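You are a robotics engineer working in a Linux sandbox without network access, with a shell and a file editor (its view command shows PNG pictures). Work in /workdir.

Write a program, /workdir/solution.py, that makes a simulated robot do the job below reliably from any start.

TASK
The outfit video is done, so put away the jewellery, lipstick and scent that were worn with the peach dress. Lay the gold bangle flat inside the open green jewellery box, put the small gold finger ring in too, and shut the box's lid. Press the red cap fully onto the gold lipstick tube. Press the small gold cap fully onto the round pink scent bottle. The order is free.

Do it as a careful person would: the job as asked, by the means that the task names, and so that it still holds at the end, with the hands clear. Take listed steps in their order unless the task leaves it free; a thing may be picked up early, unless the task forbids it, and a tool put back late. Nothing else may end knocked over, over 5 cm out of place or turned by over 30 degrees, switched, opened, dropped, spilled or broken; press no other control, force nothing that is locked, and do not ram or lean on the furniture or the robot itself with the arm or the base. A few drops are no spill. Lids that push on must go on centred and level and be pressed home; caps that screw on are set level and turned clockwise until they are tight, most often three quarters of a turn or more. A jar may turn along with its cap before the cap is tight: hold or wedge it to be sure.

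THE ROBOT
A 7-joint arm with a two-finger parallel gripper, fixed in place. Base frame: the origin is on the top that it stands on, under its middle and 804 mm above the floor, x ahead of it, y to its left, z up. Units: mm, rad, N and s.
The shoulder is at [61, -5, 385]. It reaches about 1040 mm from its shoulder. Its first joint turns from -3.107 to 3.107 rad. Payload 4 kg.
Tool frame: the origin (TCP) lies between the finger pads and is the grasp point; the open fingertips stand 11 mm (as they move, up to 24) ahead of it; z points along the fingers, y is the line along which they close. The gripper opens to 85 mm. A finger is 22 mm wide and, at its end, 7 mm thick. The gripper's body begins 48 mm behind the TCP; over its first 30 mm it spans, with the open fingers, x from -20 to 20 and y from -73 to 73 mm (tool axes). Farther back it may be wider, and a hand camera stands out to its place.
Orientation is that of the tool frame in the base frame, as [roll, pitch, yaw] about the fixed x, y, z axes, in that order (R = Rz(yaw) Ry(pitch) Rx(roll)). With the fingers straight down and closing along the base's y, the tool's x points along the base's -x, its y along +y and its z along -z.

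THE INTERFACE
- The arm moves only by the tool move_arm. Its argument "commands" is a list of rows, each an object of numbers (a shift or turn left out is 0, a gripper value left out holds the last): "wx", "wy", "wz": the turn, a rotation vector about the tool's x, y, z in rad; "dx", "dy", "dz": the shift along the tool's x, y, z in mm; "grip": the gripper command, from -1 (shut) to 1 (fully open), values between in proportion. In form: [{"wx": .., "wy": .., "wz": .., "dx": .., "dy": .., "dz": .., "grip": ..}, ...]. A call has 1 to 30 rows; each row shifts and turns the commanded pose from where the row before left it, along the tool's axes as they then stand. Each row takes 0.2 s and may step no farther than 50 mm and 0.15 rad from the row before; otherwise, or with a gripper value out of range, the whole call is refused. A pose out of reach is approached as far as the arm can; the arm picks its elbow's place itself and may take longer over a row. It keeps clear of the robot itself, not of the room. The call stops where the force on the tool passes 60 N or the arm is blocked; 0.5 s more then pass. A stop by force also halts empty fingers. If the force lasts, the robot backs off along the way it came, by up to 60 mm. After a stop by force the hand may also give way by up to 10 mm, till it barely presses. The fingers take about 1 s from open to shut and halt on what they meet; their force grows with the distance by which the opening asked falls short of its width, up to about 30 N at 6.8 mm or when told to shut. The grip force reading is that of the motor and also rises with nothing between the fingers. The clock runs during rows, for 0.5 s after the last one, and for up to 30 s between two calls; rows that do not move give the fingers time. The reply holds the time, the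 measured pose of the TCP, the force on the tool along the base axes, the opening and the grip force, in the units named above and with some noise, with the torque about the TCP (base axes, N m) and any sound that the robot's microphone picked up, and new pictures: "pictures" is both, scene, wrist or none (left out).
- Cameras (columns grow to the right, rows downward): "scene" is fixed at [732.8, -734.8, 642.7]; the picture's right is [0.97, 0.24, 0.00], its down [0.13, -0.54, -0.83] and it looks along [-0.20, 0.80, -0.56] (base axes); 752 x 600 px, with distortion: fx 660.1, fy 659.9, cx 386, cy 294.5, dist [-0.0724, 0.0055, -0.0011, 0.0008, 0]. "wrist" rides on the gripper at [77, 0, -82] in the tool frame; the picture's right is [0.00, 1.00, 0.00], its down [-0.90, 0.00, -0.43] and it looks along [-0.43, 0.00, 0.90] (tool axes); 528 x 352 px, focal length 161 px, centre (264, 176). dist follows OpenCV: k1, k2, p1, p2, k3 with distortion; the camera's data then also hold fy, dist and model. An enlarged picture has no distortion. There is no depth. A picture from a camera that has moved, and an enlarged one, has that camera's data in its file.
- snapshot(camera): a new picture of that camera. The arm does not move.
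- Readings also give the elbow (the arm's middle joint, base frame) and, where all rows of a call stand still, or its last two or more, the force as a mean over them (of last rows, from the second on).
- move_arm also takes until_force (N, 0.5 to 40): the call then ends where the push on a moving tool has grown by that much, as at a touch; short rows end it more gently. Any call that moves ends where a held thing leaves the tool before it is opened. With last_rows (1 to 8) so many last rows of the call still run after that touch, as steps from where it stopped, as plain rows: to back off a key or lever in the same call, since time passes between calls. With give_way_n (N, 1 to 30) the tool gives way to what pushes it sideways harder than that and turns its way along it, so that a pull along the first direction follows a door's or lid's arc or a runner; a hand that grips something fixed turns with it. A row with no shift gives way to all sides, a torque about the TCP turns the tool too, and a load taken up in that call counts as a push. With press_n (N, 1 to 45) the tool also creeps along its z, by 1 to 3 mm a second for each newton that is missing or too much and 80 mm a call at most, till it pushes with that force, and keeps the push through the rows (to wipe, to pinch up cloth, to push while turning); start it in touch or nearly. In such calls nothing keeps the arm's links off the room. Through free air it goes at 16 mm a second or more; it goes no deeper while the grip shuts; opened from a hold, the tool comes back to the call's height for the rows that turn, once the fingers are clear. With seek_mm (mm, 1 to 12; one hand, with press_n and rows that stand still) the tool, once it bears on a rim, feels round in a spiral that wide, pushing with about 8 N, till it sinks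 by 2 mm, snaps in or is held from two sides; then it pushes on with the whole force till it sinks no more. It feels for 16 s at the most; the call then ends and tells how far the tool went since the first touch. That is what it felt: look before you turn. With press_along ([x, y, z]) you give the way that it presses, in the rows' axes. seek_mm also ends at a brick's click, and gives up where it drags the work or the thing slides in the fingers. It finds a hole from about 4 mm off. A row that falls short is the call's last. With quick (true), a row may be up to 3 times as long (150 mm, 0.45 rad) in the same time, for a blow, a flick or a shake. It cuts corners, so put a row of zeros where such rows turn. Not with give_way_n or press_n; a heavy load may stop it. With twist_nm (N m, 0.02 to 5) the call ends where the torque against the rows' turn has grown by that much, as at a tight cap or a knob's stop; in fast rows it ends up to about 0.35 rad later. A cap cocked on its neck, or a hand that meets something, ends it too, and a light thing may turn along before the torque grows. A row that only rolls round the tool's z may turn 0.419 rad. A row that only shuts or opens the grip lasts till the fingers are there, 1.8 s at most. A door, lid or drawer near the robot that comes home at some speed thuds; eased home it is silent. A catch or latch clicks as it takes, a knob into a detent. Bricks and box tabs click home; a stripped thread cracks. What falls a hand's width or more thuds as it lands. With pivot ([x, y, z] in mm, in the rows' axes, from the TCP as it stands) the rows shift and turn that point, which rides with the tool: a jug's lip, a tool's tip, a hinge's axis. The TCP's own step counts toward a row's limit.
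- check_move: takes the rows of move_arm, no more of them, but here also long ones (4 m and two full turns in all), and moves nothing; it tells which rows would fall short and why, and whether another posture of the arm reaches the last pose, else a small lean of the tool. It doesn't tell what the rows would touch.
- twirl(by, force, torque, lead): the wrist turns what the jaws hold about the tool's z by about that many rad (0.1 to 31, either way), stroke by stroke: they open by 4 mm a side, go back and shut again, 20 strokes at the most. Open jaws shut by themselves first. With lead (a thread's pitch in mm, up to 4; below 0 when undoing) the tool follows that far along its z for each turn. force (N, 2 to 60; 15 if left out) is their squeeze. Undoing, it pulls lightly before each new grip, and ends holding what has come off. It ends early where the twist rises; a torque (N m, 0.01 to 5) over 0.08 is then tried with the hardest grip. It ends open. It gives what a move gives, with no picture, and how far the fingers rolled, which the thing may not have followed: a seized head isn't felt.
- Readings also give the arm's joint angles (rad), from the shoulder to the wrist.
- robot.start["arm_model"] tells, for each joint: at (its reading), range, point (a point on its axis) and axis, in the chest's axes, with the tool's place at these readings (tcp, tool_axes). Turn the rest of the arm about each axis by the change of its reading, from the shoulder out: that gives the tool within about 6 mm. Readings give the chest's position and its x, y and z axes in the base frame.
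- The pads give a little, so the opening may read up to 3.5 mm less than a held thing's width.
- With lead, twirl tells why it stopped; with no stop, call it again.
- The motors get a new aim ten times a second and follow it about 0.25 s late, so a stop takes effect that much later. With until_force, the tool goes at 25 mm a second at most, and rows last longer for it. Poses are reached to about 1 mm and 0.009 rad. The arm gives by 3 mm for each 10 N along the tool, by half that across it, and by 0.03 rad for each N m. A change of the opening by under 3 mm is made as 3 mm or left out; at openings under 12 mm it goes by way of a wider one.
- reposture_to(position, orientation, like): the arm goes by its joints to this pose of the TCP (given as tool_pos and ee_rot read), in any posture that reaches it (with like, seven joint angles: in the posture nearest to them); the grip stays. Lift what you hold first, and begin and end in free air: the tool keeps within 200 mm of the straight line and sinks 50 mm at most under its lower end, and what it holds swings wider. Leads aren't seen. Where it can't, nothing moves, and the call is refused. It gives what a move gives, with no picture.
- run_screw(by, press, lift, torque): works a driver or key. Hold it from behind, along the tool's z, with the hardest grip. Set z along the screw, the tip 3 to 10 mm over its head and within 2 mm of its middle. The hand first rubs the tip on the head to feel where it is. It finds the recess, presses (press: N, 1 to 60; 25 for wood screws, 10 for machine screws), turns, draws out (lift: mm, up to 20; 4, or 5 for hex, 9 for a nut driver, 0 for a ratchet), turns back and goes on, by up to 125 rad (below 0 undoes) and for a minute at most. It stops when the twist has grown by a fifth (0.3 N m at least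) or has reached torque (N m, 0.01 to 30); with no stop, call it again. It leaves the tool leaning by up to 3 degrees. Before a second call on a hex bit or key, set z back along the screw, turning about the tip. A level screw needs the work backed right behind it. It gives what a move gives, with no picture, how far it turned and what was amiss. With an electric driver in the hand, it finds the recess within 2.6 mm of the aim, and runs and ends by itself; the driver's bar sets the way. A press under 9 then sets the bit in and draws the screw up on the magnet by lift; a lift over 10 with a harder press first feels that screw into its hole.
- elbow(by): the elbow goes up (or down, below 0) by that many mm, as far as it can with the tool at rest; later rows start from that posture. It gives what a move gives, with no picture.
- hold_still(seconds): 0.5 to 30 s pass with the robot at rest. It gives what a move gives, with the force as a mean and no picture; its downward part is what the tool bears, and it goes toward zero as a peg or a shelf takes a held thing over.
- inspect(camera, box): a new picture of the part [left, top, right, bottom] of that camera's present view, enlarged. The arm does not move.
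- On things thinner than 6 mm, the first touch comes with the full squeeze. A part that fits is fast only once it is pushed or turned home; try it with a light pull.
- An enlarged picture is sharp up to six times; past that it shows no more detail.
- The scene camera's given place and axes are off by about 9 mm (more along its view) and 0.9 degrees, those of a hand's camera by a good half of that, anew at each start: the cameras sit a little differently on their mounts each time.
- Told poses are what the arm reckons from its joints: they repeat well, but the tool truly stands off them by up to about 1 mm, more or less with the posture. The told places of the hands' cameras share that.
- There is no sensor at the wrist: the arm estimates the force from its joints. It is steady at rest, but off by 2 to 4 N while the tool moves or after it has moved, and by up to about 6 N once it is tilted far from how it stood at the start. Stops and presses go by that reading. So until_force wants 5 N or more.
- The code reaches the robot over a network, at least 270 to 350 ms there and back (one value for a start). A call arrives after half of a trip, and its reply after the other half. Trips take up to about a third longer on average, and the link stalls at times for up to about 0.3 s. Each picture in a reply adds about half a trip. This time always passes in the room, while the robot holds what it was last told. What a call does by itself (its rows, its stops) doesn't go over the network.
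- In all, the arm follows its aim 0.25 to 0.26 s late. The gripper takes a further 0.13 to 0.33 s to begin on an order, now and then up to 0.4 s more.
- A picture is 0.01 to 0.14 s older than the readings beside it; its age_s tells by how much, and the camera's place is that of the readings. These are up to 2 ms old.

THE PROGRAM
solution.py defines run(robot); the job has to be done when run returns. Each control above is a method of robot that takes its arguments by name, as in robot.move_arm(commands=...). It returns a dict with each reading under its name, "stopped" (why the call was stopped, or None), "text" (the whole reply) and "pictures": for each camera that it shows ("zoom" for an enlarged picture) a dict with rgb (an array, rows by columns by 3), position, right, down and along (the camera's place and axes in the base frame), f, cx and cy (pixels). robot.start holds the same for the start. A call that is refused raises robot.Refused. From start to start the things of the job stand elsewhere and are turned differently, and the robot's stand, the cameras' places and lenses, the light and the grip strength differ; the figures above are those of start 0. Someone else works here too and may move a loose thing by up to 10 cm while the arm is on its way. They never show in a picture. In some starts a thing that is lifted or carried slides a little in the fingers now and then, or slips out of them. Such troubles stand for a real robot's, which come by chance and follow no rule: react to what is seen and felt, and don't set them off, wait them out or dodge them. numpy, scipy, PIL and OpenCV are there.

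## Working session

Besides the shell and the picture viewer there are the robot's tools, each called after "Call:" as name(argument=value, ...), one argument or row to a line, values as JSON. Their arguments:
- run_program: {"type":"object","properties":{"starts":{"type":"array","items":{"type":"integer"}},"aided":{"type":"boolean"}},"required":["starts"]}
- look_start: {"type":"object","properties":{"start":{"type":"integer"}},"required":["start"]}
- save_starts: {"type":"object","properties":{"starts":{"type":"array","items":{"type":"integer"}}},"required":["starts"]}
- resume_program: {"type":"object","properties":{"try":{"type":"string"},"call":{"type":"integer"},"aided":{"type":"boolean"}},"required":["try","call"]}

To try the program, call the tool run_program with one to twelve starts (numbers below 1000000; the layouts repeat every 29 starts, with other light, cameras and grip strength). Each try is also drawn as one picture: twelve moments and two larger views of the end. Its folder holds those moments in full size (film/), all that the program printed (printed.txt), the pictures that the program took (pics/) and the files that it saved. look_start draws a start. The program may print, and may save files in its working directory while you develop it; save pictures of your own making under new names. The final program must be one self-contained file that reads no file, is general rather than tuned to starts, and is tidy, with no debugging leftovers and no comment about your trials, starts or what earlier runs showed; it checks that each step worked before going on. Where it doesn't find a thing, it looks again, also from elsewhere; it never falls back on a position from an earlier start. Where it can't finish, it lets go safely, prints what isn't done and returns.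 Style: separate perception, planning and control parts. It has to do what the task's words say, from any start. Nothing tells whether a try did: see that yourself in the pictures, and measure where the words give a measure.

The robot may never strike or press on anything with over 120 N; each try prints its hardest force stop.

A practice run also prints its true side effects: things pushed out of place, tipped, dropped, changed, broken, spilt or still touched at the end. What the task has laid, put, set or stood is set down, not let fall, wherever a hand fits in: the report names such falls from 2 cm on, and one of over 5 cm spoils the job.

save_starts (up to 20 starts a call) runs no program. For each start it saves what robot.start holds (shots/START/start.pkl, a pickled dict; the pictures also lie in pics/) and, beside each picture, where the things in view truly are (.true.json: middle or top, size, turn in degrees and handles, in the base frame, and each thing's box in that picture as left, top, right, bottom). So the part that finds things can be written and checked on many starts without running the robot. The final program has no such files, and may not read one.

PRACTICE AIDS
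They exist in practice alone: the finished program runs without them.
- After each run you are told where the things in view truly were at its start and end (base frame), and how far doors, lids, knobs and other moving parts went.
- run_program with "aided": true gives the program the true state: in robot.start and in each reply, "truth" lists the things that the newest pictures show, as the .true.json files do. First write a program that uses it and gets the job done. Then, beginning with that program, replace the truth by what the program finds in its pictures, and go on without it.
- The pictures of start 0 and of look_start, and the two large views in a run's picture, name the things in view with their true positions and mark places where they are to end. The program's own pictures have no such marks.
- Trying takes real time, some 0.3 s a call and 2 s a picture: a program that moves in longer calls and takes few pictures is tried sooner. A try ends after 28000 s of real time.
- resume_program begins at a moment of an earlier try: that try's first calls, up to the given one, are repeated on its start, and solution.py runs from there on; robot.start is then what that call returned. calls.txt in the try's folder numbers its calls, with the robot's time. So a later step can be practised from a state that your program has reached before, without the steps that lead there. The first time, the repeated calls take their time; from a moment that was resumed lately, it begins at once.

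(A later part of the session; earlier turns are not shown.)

```bash
cd /workdir && cat src/c_vision.py src/d_cameras.py
```

```text
# ======================================================================================
# Perception
# ======================================================================================

# How far a colour's tint has to drop across an outline for that to count as an edge.
EDGE_CONTRAST = {"gold": 0.13, "red": 0.2, "pink": 0.2, "green": 0.12}


class View:
    """A picture without distortion, and the camera that took it."""

    def __init__(self, rgb, pose, f, centre):
        self.rgb, self.pose, self.f, self.centre = rgb, pose, f, np.asarray(centre, float)

    @classmethod
    def of(cls, picture):
        rgb, f, cx, cy = picture["rgb"], picture["f"], picture["cx"], picture["cy"]
        if "dist" in picture:
            lens = np.array([[f, 0, cx], [0, picture.get("fy", f), cy], [0, 0, 1]])
            ideal = np.array([[f, 0, cx], [0, f, cy], [0, 0, 1]])
            rgb = cv2.undistort(rgb, lens, np.asarray(picture["dist"], float), None, ideal)
        axes = Rotation.from_matrix(np.column_stack([picture["right"], picture["down"], picture["along"]]))
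        return cls(rgb, Pose(np.asarray(picture["position"], float), axes.as_matrix()), f, (cx - 0.5, cy - 0.5))

    @classmethod
    def joined(cls, tiles):
        """One view from equally enlarged parts of a camera's picture."""
        centre = np.max([tile.centre for tile in tiles], axis=0)
        corners = [np.round(centre - tile.centre).astype(int) for tile in tiles]
        width, height = np.max(corners, axis=0) + tiles[0].size
        rgb = np.zeros((height, width, 3), np.uint8)
        for tile, (left, top) in zip(tiles, corners):
            rgb[top:top + tile.size[1], left:left + tile.size[0]] = tile.rgb
        return cls(rgb, tiles[0].pose, tiles[0].f, centre)

    @property
    def size(self):
        return np.array(self.rgb.shape[1::-1])

    def placed(self, pose):
        """The same picture with the camera's pose given in another frame."""
        view = copy.copy(self)
        view.pose = pose
        return view

    def project(self, points):
        local = self.pose.local(points)
        return self.centre + self.f * local[..., :2] / np.maximum(local[..., 2:], 1e-3)

    def depth(self, point):
        return self.pose.local(point)[2]

    def contains(self, pixels, margin=0):
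        return np.all((pixels >= margin) & (pixels <= self.size - 1 - margin), axis=-1)

    def at_height(self, pixel, z):
        """Where the ray of a pixel comes down to a height; None if it does not."""
        ray = self.pose.R @ np.append((np.asarray(pixel) - self.centre) / self.f, 1)
        if ray[2] > -0.1 or z > self.pose.p[2]:
            return None
        return self.pose.p + ray * (z - self.pose.p[2]) / ray[2]

    @cached_property
    def tints(self):
        """For each colour a map that grows with likeness to it, whatever the brightness."""
        light = np.log(cv2.GaussianBlur(self.rgb.astype(np.float32), (0, 0), 0.7) + 12)
        warm, yellow = light[..., 0] - light[..., 1], light[..., 1] - light[..., 2]
        return {"gold": yellow, "red": warm, "pink": warm - yellow, "green": -warm}

    @cached_property
    def colours(self):
        """For each colour a map from 0 to 1 of how surely a pixel has it."""
        def ramp(values, low, high):
            return np.clip((values - low) / (high - low), 0, 1)

        def around(values):
            small = cv2.resize(values, None, fx=1 / 8, fy=1 / 8, interpolation=cv2.INTER_AREA)
            small = cv2.medianBlur(np.clip(small * 100 + 100, 0, 255).astype(np.uint8), 25)
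            return (cv2.resize(small, tuple(self.size)).astype(np.float32) - 100) / 100

        warm, yellow, pink = self.tints["red"], self.tints["gold"], self.tints["pink"]
        return {"gold": ramp(yellow - around(yellow), 0.08, 0.26) * ramp(yellow, 0.25, 0.45) * ramp(-pink, -0.05, 0.15),
                "red": ramp(warm, 0.55, 0.8) * ramp(pink, 0.3, 0.6),
                "pink": ramp(pink, 0.25, 0.45) * ramp(-yellow, -0.2, -0.05) * ramp(warm, 0.2, 0.35),
                "green": ramp(-warm, -0.04, 0.08)}


def paint(view, thing, corner, size):
    """Masks, by colour, of the visible parts of a thing in a window of the view."""
    parts = sorted(thing.parts(), key=lambda part: -np.linalg.norm(part[1].mean(0) - view.pose.p))
    masks = {colour: np.zeros(size[::-1], np.uint8) for colour, _ in parts}
    for colour, points in parts:
        hull = cv2.convexHull(np.round((view.project(points) - corner) * 16).astype(np.int32))
        for name, mask in masks.items():
            cv2.fillConvexPoly(mask, hull, 255 * (name == colour), cv2.LINE_8, 4)
    return {colour: mask > 0 for colour, mask in masks.items()}


def stencil(view, thing):
    """Weights, by colour, that sum a colour inside a thing's outline less that around it; and their corner."""
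    pixels = view.project(thing.points())
    extent = np.ptp(pixels, axis=0)
    if extent.max() < 6 or extent.max() > view.size.max():
        return None, None
    rim = int(np.clip(0.12 * extent.min(), 2, 12))
    corner = np.floor(pixels.min(0)).astype(int) - rim - 1
    masks = paint(view, thing, corner, tuple(np.ceil(extent).astype(int) + 2 * rim + 3))
    whole = np.any(list(masks.values()), axis=0)
    near = cv2.distanceTransform((~whole).astype(np.uint8), cv2.DIST_L2, 3)
    band = (near > 1) & (near <= rim + 1)
    shares = {colour: np.sqrt(mask.sum()) for colour, mask in masks.items() if mask.any()}
    weights = {colour: (masks[colour] / masks[colour].sum() - band / band.sum()) * share / sum(shares.values())
               for colour, share in shares.items()}
    return {colour: weight.astype(np.float32) for colour, weight in weights.items()}, corner


def window(image, corner, size):
    """A part of an image, with zeros where it lies outside."""
    shift = np.float32([[1, 0, -corner[0]], [0, 1, -corner[1]]])
    return cv2.warpAffine(image, shift, (int(size[0]), int(size[1])), flags=cv2.INTER_NEAREST)


def match(view, colours, thing, reach):
    """Slide a thing level by up to `reach` pixels to where it fits the colours best: (score, thing)."""
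    weights, corner = stencil(view, thing)
    if weights is None:
        return 0.0, thing
    size = np.array(next(iter(weights.values())).shape[::-1]) + 2 * reach
    scores = sum(cv2.matchTemplate(window(colours[colour], corner - reach, size), weight, cv2.TM_CCORR)
                 for colour, weight in weights.items())
    _, score, _, best = cv2.minMaxLoc(scores)
    middle = view.at_height(view.project(thing.middle) + best - reach, thing.middle[2])
    return (0.0, thing) if middle is None else (score, thing.shifted(middle - thing.middle))


def detect(view, colours, guesses, allowed, keep=3):
    """The best places, as (score, thing), for a thing that stands in one of the guessed attitudes."""
    cell = 32
    main = colours[SHAPES[guesses[0].name][0][0]]
    mass = cv2.boxFilter(main, -1, (2 * cell, 2 * cell), normalize=False)
    found = []
    for pixel in itertools.product(*(range(cell, side + cell, 2 * cell) for side in view.size)):
        pixel = np.minimum(pixel, view.size - 1)
        if mass[pixel[1], pixel[0]] < 10:
            continue
        for guess in guesses:
            middle = view.at_height(pixel, guess.middle[2])
            if middle is not None and allowed(middle, 2 * cell * view.depth(middle) / view.f):
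                score, thing = match(view, colours, guess.shifted(middle - guess.middle), cell + 4)
                if score > 0.15:
                    found.append((score, thing))
    found = [match(view, colours, thing, 8) for _, thing in sorted(found, key=lambda hit: -hit[0])[:8 * keep]]
    best = []
    for score, thing in sorted(found, key=lambda hit: -hit[0]):
        if allowed(thing.middle, 0) and all(flat_distance(thing.middle, other.middle) > thing.radius for _, other in best):
            best.append((score, thing))
    return best[:keep]


@dataclass
class Outline:
    """Points on the predicted outline of a thing, and the edges that the picture shows near them."""
    ends: np.ndarray      # pairs of indices into the thing's points
    along: np.ndarray     # how far each outline point lies from the first to the second
    normals: np.ndarray
    edges: np.ndarray
    seen: np.ndarray      # whether an edge was found
    colours: np.ndarray

    def misfit(self, pixels):
        points = pixels[self.ends[:, 0]] * (1 - self.along[:, None]) + pixels[self.ends[:, 1]] * self.along[:, None]
        return np.sum((points - self.edges) * self.normals, axis=1)


def find_edges(tint, points, normals, reach, contrast):
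    """Along each normal, where the tint drops most clearly near the point: (offsets, found)."""
    offsets = np.arange(-reach - 3, reach + 3.01, 0.5)
    grid = (points[:, None] + offsets[None, :, None] * normals[:, None]).astype(np.float32)
    profile = cv2.remap(tint, grid[..., 0], grid[..., 1], cv2.INTER_LINEAR, borderMode=cv2.BORDER_REPLICATE)
    drop = profile[:, :-10] - profile[:, 10:]
    slope = profile[:, 3:-7] - profile[:, 7:-3]
    offsets = offsets[5:-5]
    merit = np.minimum(slope, 2 * contrast) + 0.3 * slope
    merit *= (1 - 0.5 * (offsets / (reach + 1)) ** 2) * (drop > contrast)
    peaks = (slope[:, 1:-1] >= slope[:, :-2]) & (slope[:, 1:-1] > slope[:, 2:])
    merit = merit[:, 1:-1] * peaks
    rows, best = np.arange(len(points)), merit.argmax(1) + 1
    before, at, after = (slope[rows, best + k] for k in (-1, 0, 1))
    shift = (before - after) / np.minimum(before - 2 * at + after, -1e-6) / 2
    return offsets[best] + 0.5 * np.clip(shift, -1, 1), merit.max(1) > 0.4 * contrast


def trace(view, thing, reach, screens):
    """The Outline of a thing, left out where its own parts or the `screens` (convex point sets) hide it."""
    parts = thing.parts()
    starts = np.cumsum([0] + [len(points) for _, points in parts])
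    parts += [(None, points) for points in screens if view.pose.local(points)[:, 2].min() > 5]
    pixels = [view.project(points) for _, points in parts]
    ranges = [np.linalg.norm(points.mean(0) - view.pose.p) for _, points in parts]
    hulls = [cv2.convexHull(p.astype(np.float32), returnPoints=False)[:, 0] for p in pixels]
    sides = []
    for p, hull in zip(pixels, hulls):
        step = p[np.roll(hull, -1)] - p[hull]
        length = np.maximum(np.linalg.norm(step, axis=1), 1e-9)
        sides.append((p[hull], step, length, step[:, ::-1] * [1, -1] / length[:, None]))
    pieces = []
    for k, (colour, _) in enumerate(parts[:len(starts) - 1]):
        first, step, length, normal = sides[k]
        total = np.append(0, np.cumsum(length))
        marks = np.arange(1.0, total[-1], max(2.5, total[-1] / 300))
        side = np.searchsorted(total, marks) - 1
        along = (marks - total[side]) / length[side]
        points = first[side] + step[side] * along[:, None]
        shown = view.contains(points, 3)
        for j, (other, _) in enumerate(parts):
            if j != k and (other == colour or ranges[j] < ranges[k]):
                beyond = points + 1.5 * normal[side]
                shown &= np.max(beyond @ sides[j][3].T - np.sum(sides[j][0] * sides[j][3], axis=1), axis=1) > 0.3
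        if shown.any():
            side, along, points = side[shown], along[shown], points[shown]
            offsets, seen = find_edges(view.tints[colour], points, normal[side], reach, EDGE_CONTRAST[colour])
            ends = np.column_stack([hulls[k][side], np.roll(hulls[k], -1)[side]]) + starts[k]
            pieces.append((ends, along, normal[side], points + offsets[:, None] * normal[side], seen,
                           np.full(len(seen), colour)))
    return Outline(*map(np.concatenate, zip(*pieces))) if pieces else None


@dataclass
class Fit:
    thing: Thing
    support: float        # the share of the outline that lies on an edge, in the view where that is least


def fit(views, thing, freedom, slack, screens=()):
    """Move a thing until its outline lies on the edges of the views.

    `freedom` is how far it may be off in each value of Thing.nudged (0 holds that value), and `slack` how
    far its outline may be off at first.
    """
    spread = np.pad(np.array(freedom, float), (0, 7 - len(freedom)))
    units = np.diag(spread)[spread > 0]
    scales = [view.f / max(view.depth(thing.middle), 20) for view in views]

    def misfits(values):
        points = thing.nudged(values @ units).points()
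        return [outline.misfit(view.project(points)) for view, outline in zip(views, outlines)]

    values = np.zeros(len(units))
    for reach in [*np.geomspace(slack, 0.4, 6), 0.4]:
        reaches = [max(2.5, reach * scale) for scale in scales]
        outlines = [trace(view, thing.nudged(values @ units), pixels, screens) for view, pixels in zip(views, reaches)]
        if not all(outline and outline.seen.any() for outline in outlines):
            return Fit(thing, 0.0)
        seen = np.concatenate([outline.seen for outline in outlines])
        widths = np.repeat(reaches, [len(outline.seen) for outline in outlines]) / 3
        # Glass has no crisp outline: it helps to tell the bottle, but not to place it.
        trust = np.where(np.concatenate([outline.colours for outline in outlines])[seen] == "pink", 0.002, 0.2)
        for _ in range(3):
            errors, *probes = [(np.concatenate(misfits(values + step)) / widths)[seen]
                               for step in [0, *1e-3 * np.eye(len(values))]]
            slopes = (np.column_stack(probes) - errors[:, None]) / 1e-3
            weights = trust / (1 + errors ** 2)
            normal = slopes.T @ (slopes * weights[:, None]) + np.eye(len(values))
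            values = values - np.linalg.solve(normal, slopes.T @ (weights * errors) + values)
    support = min(np.mean(outline.seen & (np.abs(errors) < max(1.5, 0.7 * scale)))
                  for outline, errors, scale in zip(outlines, misfits(values), scales))
    return Fit(thing.nudged(values @ units), float(support))


def guesses_for(name, z, lid=LID_OPEN):
    """The attitudes in which a thing may stand on a surface at height z."""
    if name == BOX:
        return [Thing(name, level(UP * z, yaw), lid) for yaw in np.radians(np.arange(0, 360, 15))]
    return [Thing(name, level(UP * z))]


def within_reach(point, margin=0.0):
    """Whether a place lies on the part of the table that the arm works on."""
    distance = flat_distance(point, SHOULDER)
    slack = margin / max(distance, 1.0)
    return 140 - margin < distance < 1090 + margin and -0.9 - slack < azimuth(point) < 2.15 + slack


def unexplained(view, others):
    """The view's colour maps without what the other things account for."""
    colours = {colour: likeness.copy() for colour, likeness in view.colours.items()}
    for other in others:
        if view.pose.local(other.points())[:, 2].min() > 20:
            spread = 2 * int(np.ceil(4 * view.f / view.depth(other.middle))) + 1
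            for colour, mask in paint(view, other, np.zeros(2), tuple(view.size)).items():
                colours[colour][cv2.dilate(mask.astype(np.uint8), np.ones((spread, spread))) > 0] = 0
    return colours


def candidates(view, guesses, others, allowed=within_reach):
    """Where a thing may be in a view, the likeliest place first."""
    return [thing for score, thing in detect(view, unexplained(view, others), guesses, allowed) if score > 0.3]


def survey(view, z):
    """For each thing its candidates in one view; each thing's best accounts for its colours."""
    found = {}
    for name in SHAPES:
        found[name] = candidates(view, guesses_for(name, z), [things[0] for things in found.values() if things])
    return found


def screens_of(things):
    """Point sets of the box's walls and lid, which may hide other things."""
    return [frame.apply(block(low, high)) for thing in things if thing.name == BOX for frame, low, high in thing.blocks()]


def confirm(views, thing, others, slack, height_slack):
    """The thing fitted to the views near where it is thought to be; None if they do not show it there."""
    view = views[-1]
    reach = int(slack * view.f / view.depth(thing.middle)) + 1
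    score, matched = match(view, unexplained(view, others), thing, reach)
    if thing.name == BOX:
        result = fit(views, matched, (8, 8, height_slack, 0, 0, 0.1, 0.1), 10)
        return result.thing if result.support > 0.4 and score > 0.25 else None
    result = fit(views, matched if score > 0.25 else thing, (4, 4, height_slack), 3, screens_of(others))
    return result.thing if result.support > 0.5 and result.support + score > 0.85 else None


def clutter_in(view, z, known, hand):
    """Places on the table at which the view shows edges that neither the known things nor the hand explain."""
    scale = view.f / max(view.pose.p[2] - z, 50)
    light = np.log(cv2.GaussianBlur(view.rgb.astype(np.float32), (0, 0), max(1.0, 1.2 * scale)) + 12)
    slope = np.hypot(*np.gradient(light, axis=(0, 1))).max(axis=2) * scale
    explained = np.zeros(slope.shape, np.uint8)
    for thing in known:
        if view.pose.local(thing.points())[:, 2].min() > 20:
            for mask in paint(view, thing, np.zeros(2), tuple(view.size)).values():
                explained[mask] = 1
    for point in hand[view.pose.local(hand)[:, 2] > 20]:
        cv2.circle(explained, tuple(np.round(view.project(point)).astype(int).tolist()), int(view.f * 5 / view.depth(point)), 1, -1)
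    spread = 2 * int(7 * scale) + 1
    rows, columns = np.nonzero((slope > 0.035) & (cv2.dilate(explained, np.ones((spread, spread))) == 0))
    every = max(1, len(rows) // 1500)
    places = [view.at_height(pixel, z) for pixel in zip(columns[::every], rows[::every])]
    return np.array([place[:2] for place in places if place is not None]).reshape(-1, 2)


def solve_mount(sightings, point):
    """From (view, pixel) pairs of one point: how the camera sits off its told pose, the point, the misses."""
    spread = np.array([30, 30, 10, 5, 5, 8, 0.01, 0.01, 0.01])

    def unpack(values):
        shift, place, twist = np.split(values * spread, 3)
        return Pose(place, turn(twist)), point + shift

    def misses(values):
        mount, moved = unpack(values)
        return np.array([(view.placed(view.pose @ mount).project(moved) - pixel) * view.depth(point) / view.f
                         for view, pixel in sightings])

    values = np.zeros(9)
    for tolerance in (2.0, 0.3):
        values = least_squares(lambda v: np.append(misses(v) / tolerance, v), values, loss="cauchy").x
    return *unpack(values), np.linalg.norm(misses(values), axis=1)


class Cameras:
    """Takes pictures and hands them on as Views, with the hand camera's measured mount allowed for."""

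    def __init__(self, robot):
        self.robot = robot
        self.whole = {name: View.of(picture) for name, picture in robot.start["pictures"].items()}
        self.told_seat = tool_pose(robot.start).inverse() @ self.whole["wrist"].pose
        self.mount = ORIGIN

    @property
    def seat(self):
        """The hand camera's pose in the tool frame."""
        return self.told_seat @ self.mount

    def enlarged(self, camera, corner, size):
        box = [int(value) for value in (*corner, *(corner + size))]
        view = View.of(self.robot.inspect(camera=camera, box=box)["pictures"]["zoom"])
        return view.placed(view.pose @ self.mount) if camera == "wrist" else view

    def overview(self, camera):
        """All that a camera sees, in finer detail than its plain picture."""
        whole = self.whole[camera].size
        part = np.round(whole * 0.55).astype(int)
        corners = itertools.product(*((0, rest) for rest in whole - part))
        return View.joined([self.enlarged(camera, np.array(corner), part) for corner in corners])

    def close_up(self, tool, point, radius):
        """The hand camera's view of a ball about a point, with the tool standing at `tool`."""
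        whole = self.whole["wrist"].placed(tool @ self.seat)
        share = np.clip(2.3 * whole.f * radius / max(whole.depth(point), 20) / whole.size[1], 1 / 6, 1)
        size = np.round(whole.size * share).astype(int)
        return self.enlarged("wrist", np.clip(np.round(whole.project(point) - size / 2), 0, whole.size - size), size)
```

```bash
cd /workdir && cat src/e_planning.py
```

```text
# ======================================================================================
# Planning
# ======================================================================================

SHOULDER = np.array([60.0, 0.0, 385.0])
UPPER_ARM, FOREARM, WRIST_TO_TCP = 420.8, 314.4, 309.5
STAND = [(ORIGIN, np.array([-135.0, -140.0, -10.0]), np.array([130.0, 265.0, 102.0])),
         (ORIGIN, np.array([-70.0, -70.0, 0.0]), np.array([125.0, 70.0, 450.0])),
         (ORIGIN, np.array([-115.0, 135.0, 0.0]), np.array([-15.0, 235.0, 1200.0]))]
CLUTTER_HEIGHT = 80.0     # what else lies about on the table is taken to be lower than this
PAD_HALF = 11.0
SPINS = np.radians(np.arange(0, 360, 15))


def attitude(heading, tilt=0.0):
    """Fingers down with the camera toward `heading`, then leaned so that they point that way by `tilt`."""
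    return turn(UP * heading) @ turn([0, -tilt, 0]) @ np.diag([1.0, -1.0, -1.0])


def heading_of(R):
    return np.arctan2(R[0, 1], -R[1, 1])


def azimuth(point):
    return np.arctan2(point[1] - SHOULDER[1], point[0] - SHOULDER[0])


def wrist_of(pose):
    return pose.p - WRIST_TO_TCP * pose.R[:, 2]


def twist_of(pose):
    """How far the hand is turned from having its camera on the side away from the robot."""
    return wrap(heading_of(pose.R) - azimuth(wrist_of(pose)))


def stretch(pose):
    """How near the arm is to its limits of reach at a pose: 0 when at ease, infinite beyond them."""
    wrist = wrist_of(pose)
    span, out = np.linalg.norm(wrist - SHOULDER), flat_distance(wrist, SHOULDER)
    if not 260 < span < 722 or out < 200:
        return np.inf
    slope = np.arctan2(wrist[2] - SHOULDER[2], out) - np.arccos((FOREARM ** 2 + span ** 2 - UPPER_ARM ** 2) / (2 * FOREARM * span))
    if (bearing(azimuth(wrist)) * np.cos(slope) + UP * np.sin(slope)) @ pose.R[:, 2] < np.cos(1.9):
        return np.inf
    return (max(0, span - 660) / 45) ** 2 + (max(0, 310 - span) / 30) ** 2


def strain(pose):
    """The cost of working at a pose."""
    twist = abs(twist_of(pose))
    return stretch(pose) + 0.15 * twist ** 2 if twist < 2.6 else np.inf


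def fingertip(opening):
    """How far the fingertips stand ahead of the TCP."""
    return float(np.interp(opening, [0, 15, 25, 40, 60, 85], [23.9, 24.0, 23.8, 22.4, 18.8, 11.0]))


def surface(low, high, step):
    """Points on the faces of a block."""
    axes = [np.linspace(a, b, int(np.ceil((b - a) / step)) + 1) for a, b in zip(low, high)]
    grid = np.array(list(itertools.product(*axes)))
    return grid[np.any(np.isclose(grid, low) | np.isclose(grid, high), axis=1)]


@lru_cache(maxsize=None)
def hand_points(opening):
    """Points on the hand, in the tool frame."""
    tip, pad, knuckle = fingertip(opening), opening / 2, 63 + opening / 9
    finger = np.array([(11, pad, tip - 38), (11, pad, tip), (11, pad + 7.5, tip), (11, pad + 7.5, tip - 6),
                       (11, pad + 14, tip - 9), (11, pad + 20, tip - 33), (14, pad + 32, tip - 45),
                       (20, knuckle, -56), (20, knuckle, -92)])
    edge = np.vstack([np.linspace(a, b, int(np.linalg.norm(b - a) / 6) + 2) for a, b in zip(finger, finger[1:])])
    fingers = [edge * [x, y, 1] for x in (-1, 0, 1) for y in (-1, 1)]
    body = lathe((22, -45), (30, -62), (39, -75), (39, -100), (42, -120), (49, -140), (49, -165), (49, -200))[::2]
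    fittings = [surface((64, -18, -120), (108, 18, -74), 13), surface((30, -50, -167), (82, 50, -132), 20),
                surface((-60, -20, -123), (-38, 20, -85), 14)]
    return np.vstack([*fingers, body, *fittings])


class Room:
    """What the hand has to keep clear of: the table, blocks that stand for things, and unknown clutter."""

    def __init__(self, table, blocks, clutter=()):
        self.table = table
        self.blocks = [(frame @ level((low + high) / 2), (high - low) / 2) for frame, low, high in blocks]
        self.clutter = cKDTree(clutter) if len(clutter) else None

    @classmethod
    def among(cls, table, things, clutter=()):
        return cls(table, STAND + [part for thing in things for part in thing.blocks()], clutter)

    def gaps(self, points):
        """For each of a stack of point sets its distance from the nearest block, up to 30."""
        cloud = points.reshape(-1, 3)
        low, high, gaps = cloud.min(0), cloud.max(0), np.full(len(cloud), 30.0)
        for frame, half in self.blocks:
            extent = np.abs(frame.R) @ half + 30
            if np.all((frame.p + extent > low) & (frame.p - extent < high)):
                near = np.flatnonzero(cloud[:, 2] < frame.p[2] + extent[2])
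                beyond = np.abs(frame.local(cloud[near])) - half
                x, y, z = beyond.T
                outside = np.sqrt(np.maximum(x, 0) ** 2 + np.maximum(y, 0) ** 2 + np.maximum(z, 0) ** 2)
                gaps[near] = np.minimum(gaps[near], outside)
        return gaps.reshape(points.shape[:-1]).min(-1)

    def risk(self, poses, body, wanted=14.0):
        """The cost of bringing the body to these poses; infinite if it would touch something."""
        first = poses[0].apply(body)
        if first[:, 2].min() < self.table - 1.5 or self.gaps(first) < 1.0:
            return np.inf
        gap = self.gaps(np.array([pose.apply(body) for pose in poses])).min()
        if gap < 1.0:
            return np.inf
        low = first[first[:, 2] < self.table + CLUTTER_HEIGHT]
        crowding = 0.0
        if self.clutter is not None and len(low):
            crowding = np.mean(np.clip(1 - self.clutter.query(low[:, :2])[0] / 25, 0, 1) ** 2)
        headroom = first[body[:, 2] < -50, 2].min() - self.table
        return 4 * max(0, 1 - gap / wanted) ** 2 + 4 * max(0, 1 - headroom / 35) ** 2 + 8 * crowding


def cheapest(options, surcharge):
    """Of (cost, option) pairs the one whose cost and surcharge are least: (total, option)."""
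    best = (np.inf, None)
    for cost, option in sorted(options, key=lambda pair: pair[0]):
        if cost >= best[0]:
            break
        total = cost + surcharge(option)
        if total < best[0]:
            best = (total, option)
    return best


def between(start, goal, step):
    """Poses along the straight way from one pose to another, without the first."""
    swing = Rotation.from_matrix(goal.R @ start.R.T).as_rotvec()
    count = max(1, int(np.ceil(max(np.linalg.norm(goal.p - start.p) / step, np.linalg.norm(swing) / 0.13))))
    return [Pose(start.p + share * (goal.p - start.p), turn(share * swing) @ start.R)
            for share in np.arange(1, count + 1) / count]


def sweep(start, twist, goal, turning, leaning):
    """Poses that take the hand round the robot; `turning` and `leaning` time the changes of its attitude."""
    def polar(pose):
        return np.array([flat_distance(pose.p, SHOULDER), azimuth(pose.p), pose.p[2]])

    def lean(pose):
        return attitude(heading_of(pose.R)).T @ pose.R

    def heading(pose, twist):
        return twist + wrap(azimuth(wrist_of(pose)) - azimuth(pose.p))

    first, last = polar(start), polar(goal)
    headings = heading(start, twist), heading(goal, twist_of(goal))
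    swing = Rotation.from_matrix(lean(start).T @ lean(goal)).as_rotvec()
    length = np.linalg.norm((last - first) * [1, max(first[0], last[0]), 1])
    count = int(length / 30 + (abs(headings[1] - headings[0]) + np.linalg.norm(swing)) / 0.12) + 1
    poses = []
    for share in np.arange(1, count + 1) / count:
        distance, angle, z = first + share * (last - first)
        turned, leaned = (np.interp(share, timing, (0, 1)) for timing in (turning, leaning))
        R = attitude(angle + headings[0] + turned * (headings[1] - headings[0])) @ lean(start) @ turn(leaned * swing)
        poses.append(Pose(SHOULDER * [1, 1, 0] + distance * bearing(angle) + UP * z, R))
    return poses


def plan_route(start, twist, goal, body, room):
    """A way up from `start`, across above the clutter, and down to `goal`; as low as is safe."""
    def raised(pose, height, slanted):
        rise = max(0.0, room.table + height - pose.apply(body)[:, 2].min())
        return pose.shifted(rise * (pose.R[:, 2] / min(pose.R[2, 2], -0.5) if slanted else UP))

    def build(height, slanted, turning, leaning):
        top, far = raised(start, height, slanted), raised(goal, height, slanted)
        return between(start, top, 15), sweep(top, twist, far, turning, leaning), between(far, goal, 15)

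    def surcharge(option):
        up, across, down = build(*option)
        poses = up + across + down
        effort = max(stretch(pose) for pose in across + down) + min(max(stretch(pose) for pose in up), 3.0)
        if effort == np.inf:
            return np.inf
        points = np.array([pose.apply(body) for pose in poses])
        gaps = room.gaps(points)
        if gaps.min() < min(1.0, ends.min() - 0.5):
            return np.inf
        sag = max(0.0, room.table + CLUTTER_HEIGHT - points[len(up):len(up) + len(across), :, 2].min())
        wanted = np.concatenate([np.full(len(up), ends[0]), np.full(len(across), 20), np.full(len(down), ends[1])])
        return 0.2 * effort + sag / 5 + np.max(np.minimum(wanted, 20) - gaps).clip(0) / 3

    ends = room.gaps(np.array([start.apply(body), goal.apply(body)]))
    timings = [(0, 1), (0, 0.4), (0.6, 1)]
    options = [(rise / 80 + 0.2 * slanted + 0.15 * (turning != (0, 1)) + 0.15 * (leaning != (0, 1)),
                (CLUTTER_HEIGHT + 6 + rise, slanted, turning, leaning))
               for rise in (0, 30, 65, 110, 160) for slanted in (False, True) for turning in timings for leaning in timings]
    _, option = cheapest(options, surcharge)
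    if option is None:
        raise Setback("there is no clear way for the hand")
    up, across, down = build(*option)
    return [up[-1], *across, down[-1]]


def plan_views(point, distance, shifts, seat, body, room, like=None, slant=0.38, avoid=()):
    """Poses, `shifts` apart sideways, from which the hand camera sees a point past the fingers.

    They keep to the orientation `like`, or else look at about `slant` from the vertical; and they keep
    the camera away from the places in `avoid`.
    """
    sight = turn([0, -0.2, 0]) @ UP
    attitudes = [attitude(azimuth(point) + spin, tilt) for spin in SPINS[::2] for tilt in np.radians(np.arange(-30, 61, 10))]
    options = []
    for R in attitudes + ([] if like is None else [like]):
        ray = R @ sight
        for extra in (0, 30, 60, 100):
            eye = point - (distance + extra) * ray
            poses = [Pose(eye + shift * R[:, 1] - R @ seat.p, R) for shift in shifts]
            off = abs(np.arccos(-ray[2]) - slant) * 3 + 0.5 * abs(twist_of(poses[0])) if like is None else angle_between(R, like) * 3
            stale = sum(max(0, 4 - np.linalg.norm(eye - place) / 40) for place in avoid)
            options.append((max(map(strain, poses)) + off + stale + extra / 60, poses))

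    def surcharge(poses):
        if min(pose.apply(body)[:, 2].min() for pose in poses) < room.table + CLUTTER_HEIGHT + 5:
            return np.inf
        lines = np.array([np.linspace(point + UP * 25, pose.apply(seat.p), 40) for pose in poses])
        return room.risk(poses, body, 30) + max(0, 15 - room.gaps(lines).min()) / 4

    _, poses = cheapest(options, surcharge)
    if poses is None:
        raise Setback("there is no place to look from")
    return poses


def calibration_poses(point, seat, room):
    """Poses that show a point to the hand camera from many sides and in many parts of its picture."""
    poses = []
    for twist, tilt, seen_at in [(-1.7, 0, (10, 0, 200)), (-1.7, 0, (40, 0, 330)), (0, 0, (40, 0, 330)),
                                 (1.7, 0, (40, 0, 330)), (1.7, 0, (10, 0, 200)), (0, 0, (10, 0, 190)),
                                 (0, 0, (110, 90, 200)), (0, 0, (110, -90, 200)), (0, 0.45, (0, 0, 220)),
                                 (0, -0.25, (110, 0, 190)), (-0.9, 0.3, (60, 0, 230)), (0.9, 0.3, (60, 0, 230))]:
        R = attitude(azimuth(point) + twist, tilt)
        for rise in (0, 50):
            pose = Pose(point - R @ seen_at + UP * rise, R)
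            line = np.linspace(point + UP * 25, pose.apply(seat.p), 40)
            if strain(pose) + room.risk([pose], hand_points(30), 30) < 4 and room.gaps(line) > 10:
                poses.append(pose)
                break
    return poses


@dataclass(frozen=True)
class Hold:
    """How a thing is gripped."""
    width: float          # between the pads
    opening: float        # to go round the thing
    height: float         # of the pads' lowest corner above the thing's foot
    sides: tuple          # how far beside the thing's middle the grip may lie
    tilts: tuple          # in degrees
    tilt_cost: float


HOLDS = {BANGLE: Hold(5.6, 22, 0.2, (-32.2, 32.2), (0, 8, -8, 16, -16, 24, 32), 4.0),
         RING: Hold(24.4, 38, 0.2, (0,), (0, 8, -8, 16, -16, 24, 32), 4.0),
         RED_CAP: Hold(19.2, 35, 13.0, (0,), tuple(range(-20, 71, 5)), 1.5),
         GOLD_CAP: Hold(21.0, 37, 5.0, (0,), tuple(range(-20, 71, 5)), 1.5)}


def grips_for(name):
    """(cost, pose of the tool in the thing's frame) for each way to hold a thing."""
    hold, grips = HOLDS[name], []
    for tilt, side in itertools.product(np.radians(hold.tilts), hold.sides):
        R, lean = attitude(0, tilt), 1 if tilt >= 0 else -1
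        corner = np.array([-lean * PAD_HALF, 0, fingertip(hold.width)])
        # A leaning pad reaches low only near its corner, so the thing is taken nearer to that.
        ahead = PAD_HALF * np.cos(2 * tilt) if name in SOCKETS else max(4, PAD_HALF - 30 * abs(np.sin(tilt)))
        grips.append((hold.tilt_cost * abs(tilt), Pose(np.array([-lean * ahead, side, hold.height]) - R @ corner, R)))
    return grips


@dataclass(frozen=True)
class Visit:
    """A pose at which the hand works, and the one above it from which it comes and to which it returns."""
    pose: Pose
    hover: Pose

    def shifted(self, by):
        return Visit(self.pose.shifted(by), self.hover.shifted(by))

    def shaft(self):
        """Poses on the way out, and on past the hover."""
        return [self.pose.shifted(share * (self.hover.p - self.pose.p)) for share in (0, 0.2, 0.4, 0.6, 0.8, 1, 1.4, 1.8)]


def plan_visit(spots, grip, body, room, rise, slanted):
    """The best Visit that has the tool at `grip` on a round thing at one of the (cost, pose) spots."""
    options = []
    for (cost, spot), spun in itertools.product(spots, [level(np.zeros(3), spin) @ grip for spin in SPINS]):
        pose = spot @ spun
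        if pose.R[2, 2] < -0.25:
            for extra, way in [(0, UP), (0.1, -pose.R[:, 2])][:1 + slanted]:
                visit = Visit(pose, pose.shifted(way * rise))
                options.append((cost + extra + max(strain(pose), strain(visit.hover)) + 5 * abs(pose.R[2, 1]), visit))
    return cheapest(options, lambda visit: room.risk(visit.shaft(), body))


def carried_body(name, grip):
    """Points of the hand, opened enough to let go, and of the thing that it holds at `grip`."""
    return np.vstack([hand_points(release_opening(name)), grip.local(Thing(name, ORIGIN).points()[::3])])


def release_opening(name):
    return max(15, round(HOLDS[name].width + 8))


def plan_placing(name, grip, spots, room):
    rise = 22 + SOCKETS[name].rim - SOCKETS[name].home if name in SOCKETS else BOX_HEIGHT + 15
    return plan_visit(spots, grip, carried_body(name, grip), room, rise, slanted=False)


def plan_transfer(thing, room, spots, room_at_spots):
    """The Visit that picks a thing up with a grip in which it can also be put at one of the spots."""
    picks = {}

    def surcharge(grip):
        body = hand_points(HOLDS[thing.name].opening)
        cost, picks[id(grip)] = plan_visit([(0, thing.pose)], grip, body, room, thing.height + 15, slanted=True)
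        return cost if cost == np.inf else cost + plan_placing(thing.name, grip, spots, room_at_spots)[0]

    _, grip = cheapest(grips_for(thing.name), surcharge)
    if grip is None:
        raise Setback(f"the hand cannot take the {thing.name} as it lies")
    return picks[id(grip)]


def floor_spots(name, box):
    """(cost, pose) of places on the box's floor; the ring goes near the middle, the bangle round or beside it."""
    if name == BANGLE:
        places = itertools.product((-4, 0, 4), range(-24, 25, 6))
    else:
        places = itertools.product((-12, -6, 0), (-12, 0, 12))
    return [(abs(x) / 20 + abs(y) / 100, box.pose @ level((x, y, BOX_FLOOR))) for x, y in places]


def lies_in(thing, box):
    """Whether a hoop lies flat on the box's floor."""
    points = box.pose.local(thing.points())
    return bool(np.all(np.abs(points[:, :2]) < BOX_INNER_HALF + 2) and points[:, 2].max() < BOX_FLOOR + 13)


def plan_closing(box, room):
    """Poses that take the lid from open to shut by its knob; the first is the one above the knob."""
    head = KNOB + UP * 10.5
    lids = [replace(box, lid=angle).lid_pose for angle in np.linspace(box.lid, 0, 21)]
    slab = Room(0, [(ORIGIN, *box.blocks()[-2][1:])])

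    def path(side, first, last, offset):
        upright = box.pose.R @ attitude(0 if side > 0 else np.pi)
        pinch = np.array([-side * offset, 0, fingertip(KNOB_WIDTH) - 5])
        leans = [turn(box.pose.R[:, 1] * lean) @ upright for lean in np.linspace(first, last, len(lids))]
        return [Pose(lid.apply(head) - R @ pinch, R) for lid, R in zip(lids, leans)]

    def surcharge(poses):
        fingers = np.array([lid.local(pose.apply(hand_points(KNOB_WIDTH))) for lid, pose in zip(lids, poses)])
        gap = slab.gaps(fingers).min()
        return np.inf if gap < 0.5 else max(0, 2.5 - gap) + room.risk(poses[::2], hand_points(KNOB_WIDTH + 16))

    options = []
    for side, first, last, offset in itertools.product((1, -1), (0.45, 0.3, 0.15, 0.07, 0), (0, -0.15, -0.3, 0.15), (5, 7)):
        poses = path(side, min(first, box.lid), last, offset)
        options.append((max(map(strain, poses[::4])) + 2 * abs(last) - first + 0.3 * (side < 0) + offset / 5, poses))
    _, poses = cheapest(options, surcharge)
    if poses is None:
        raise Setback("the hand cannot follow the lid")
    return [poses[0].shifted(-45 * poses[0].R[:, 2]), *poses]
```

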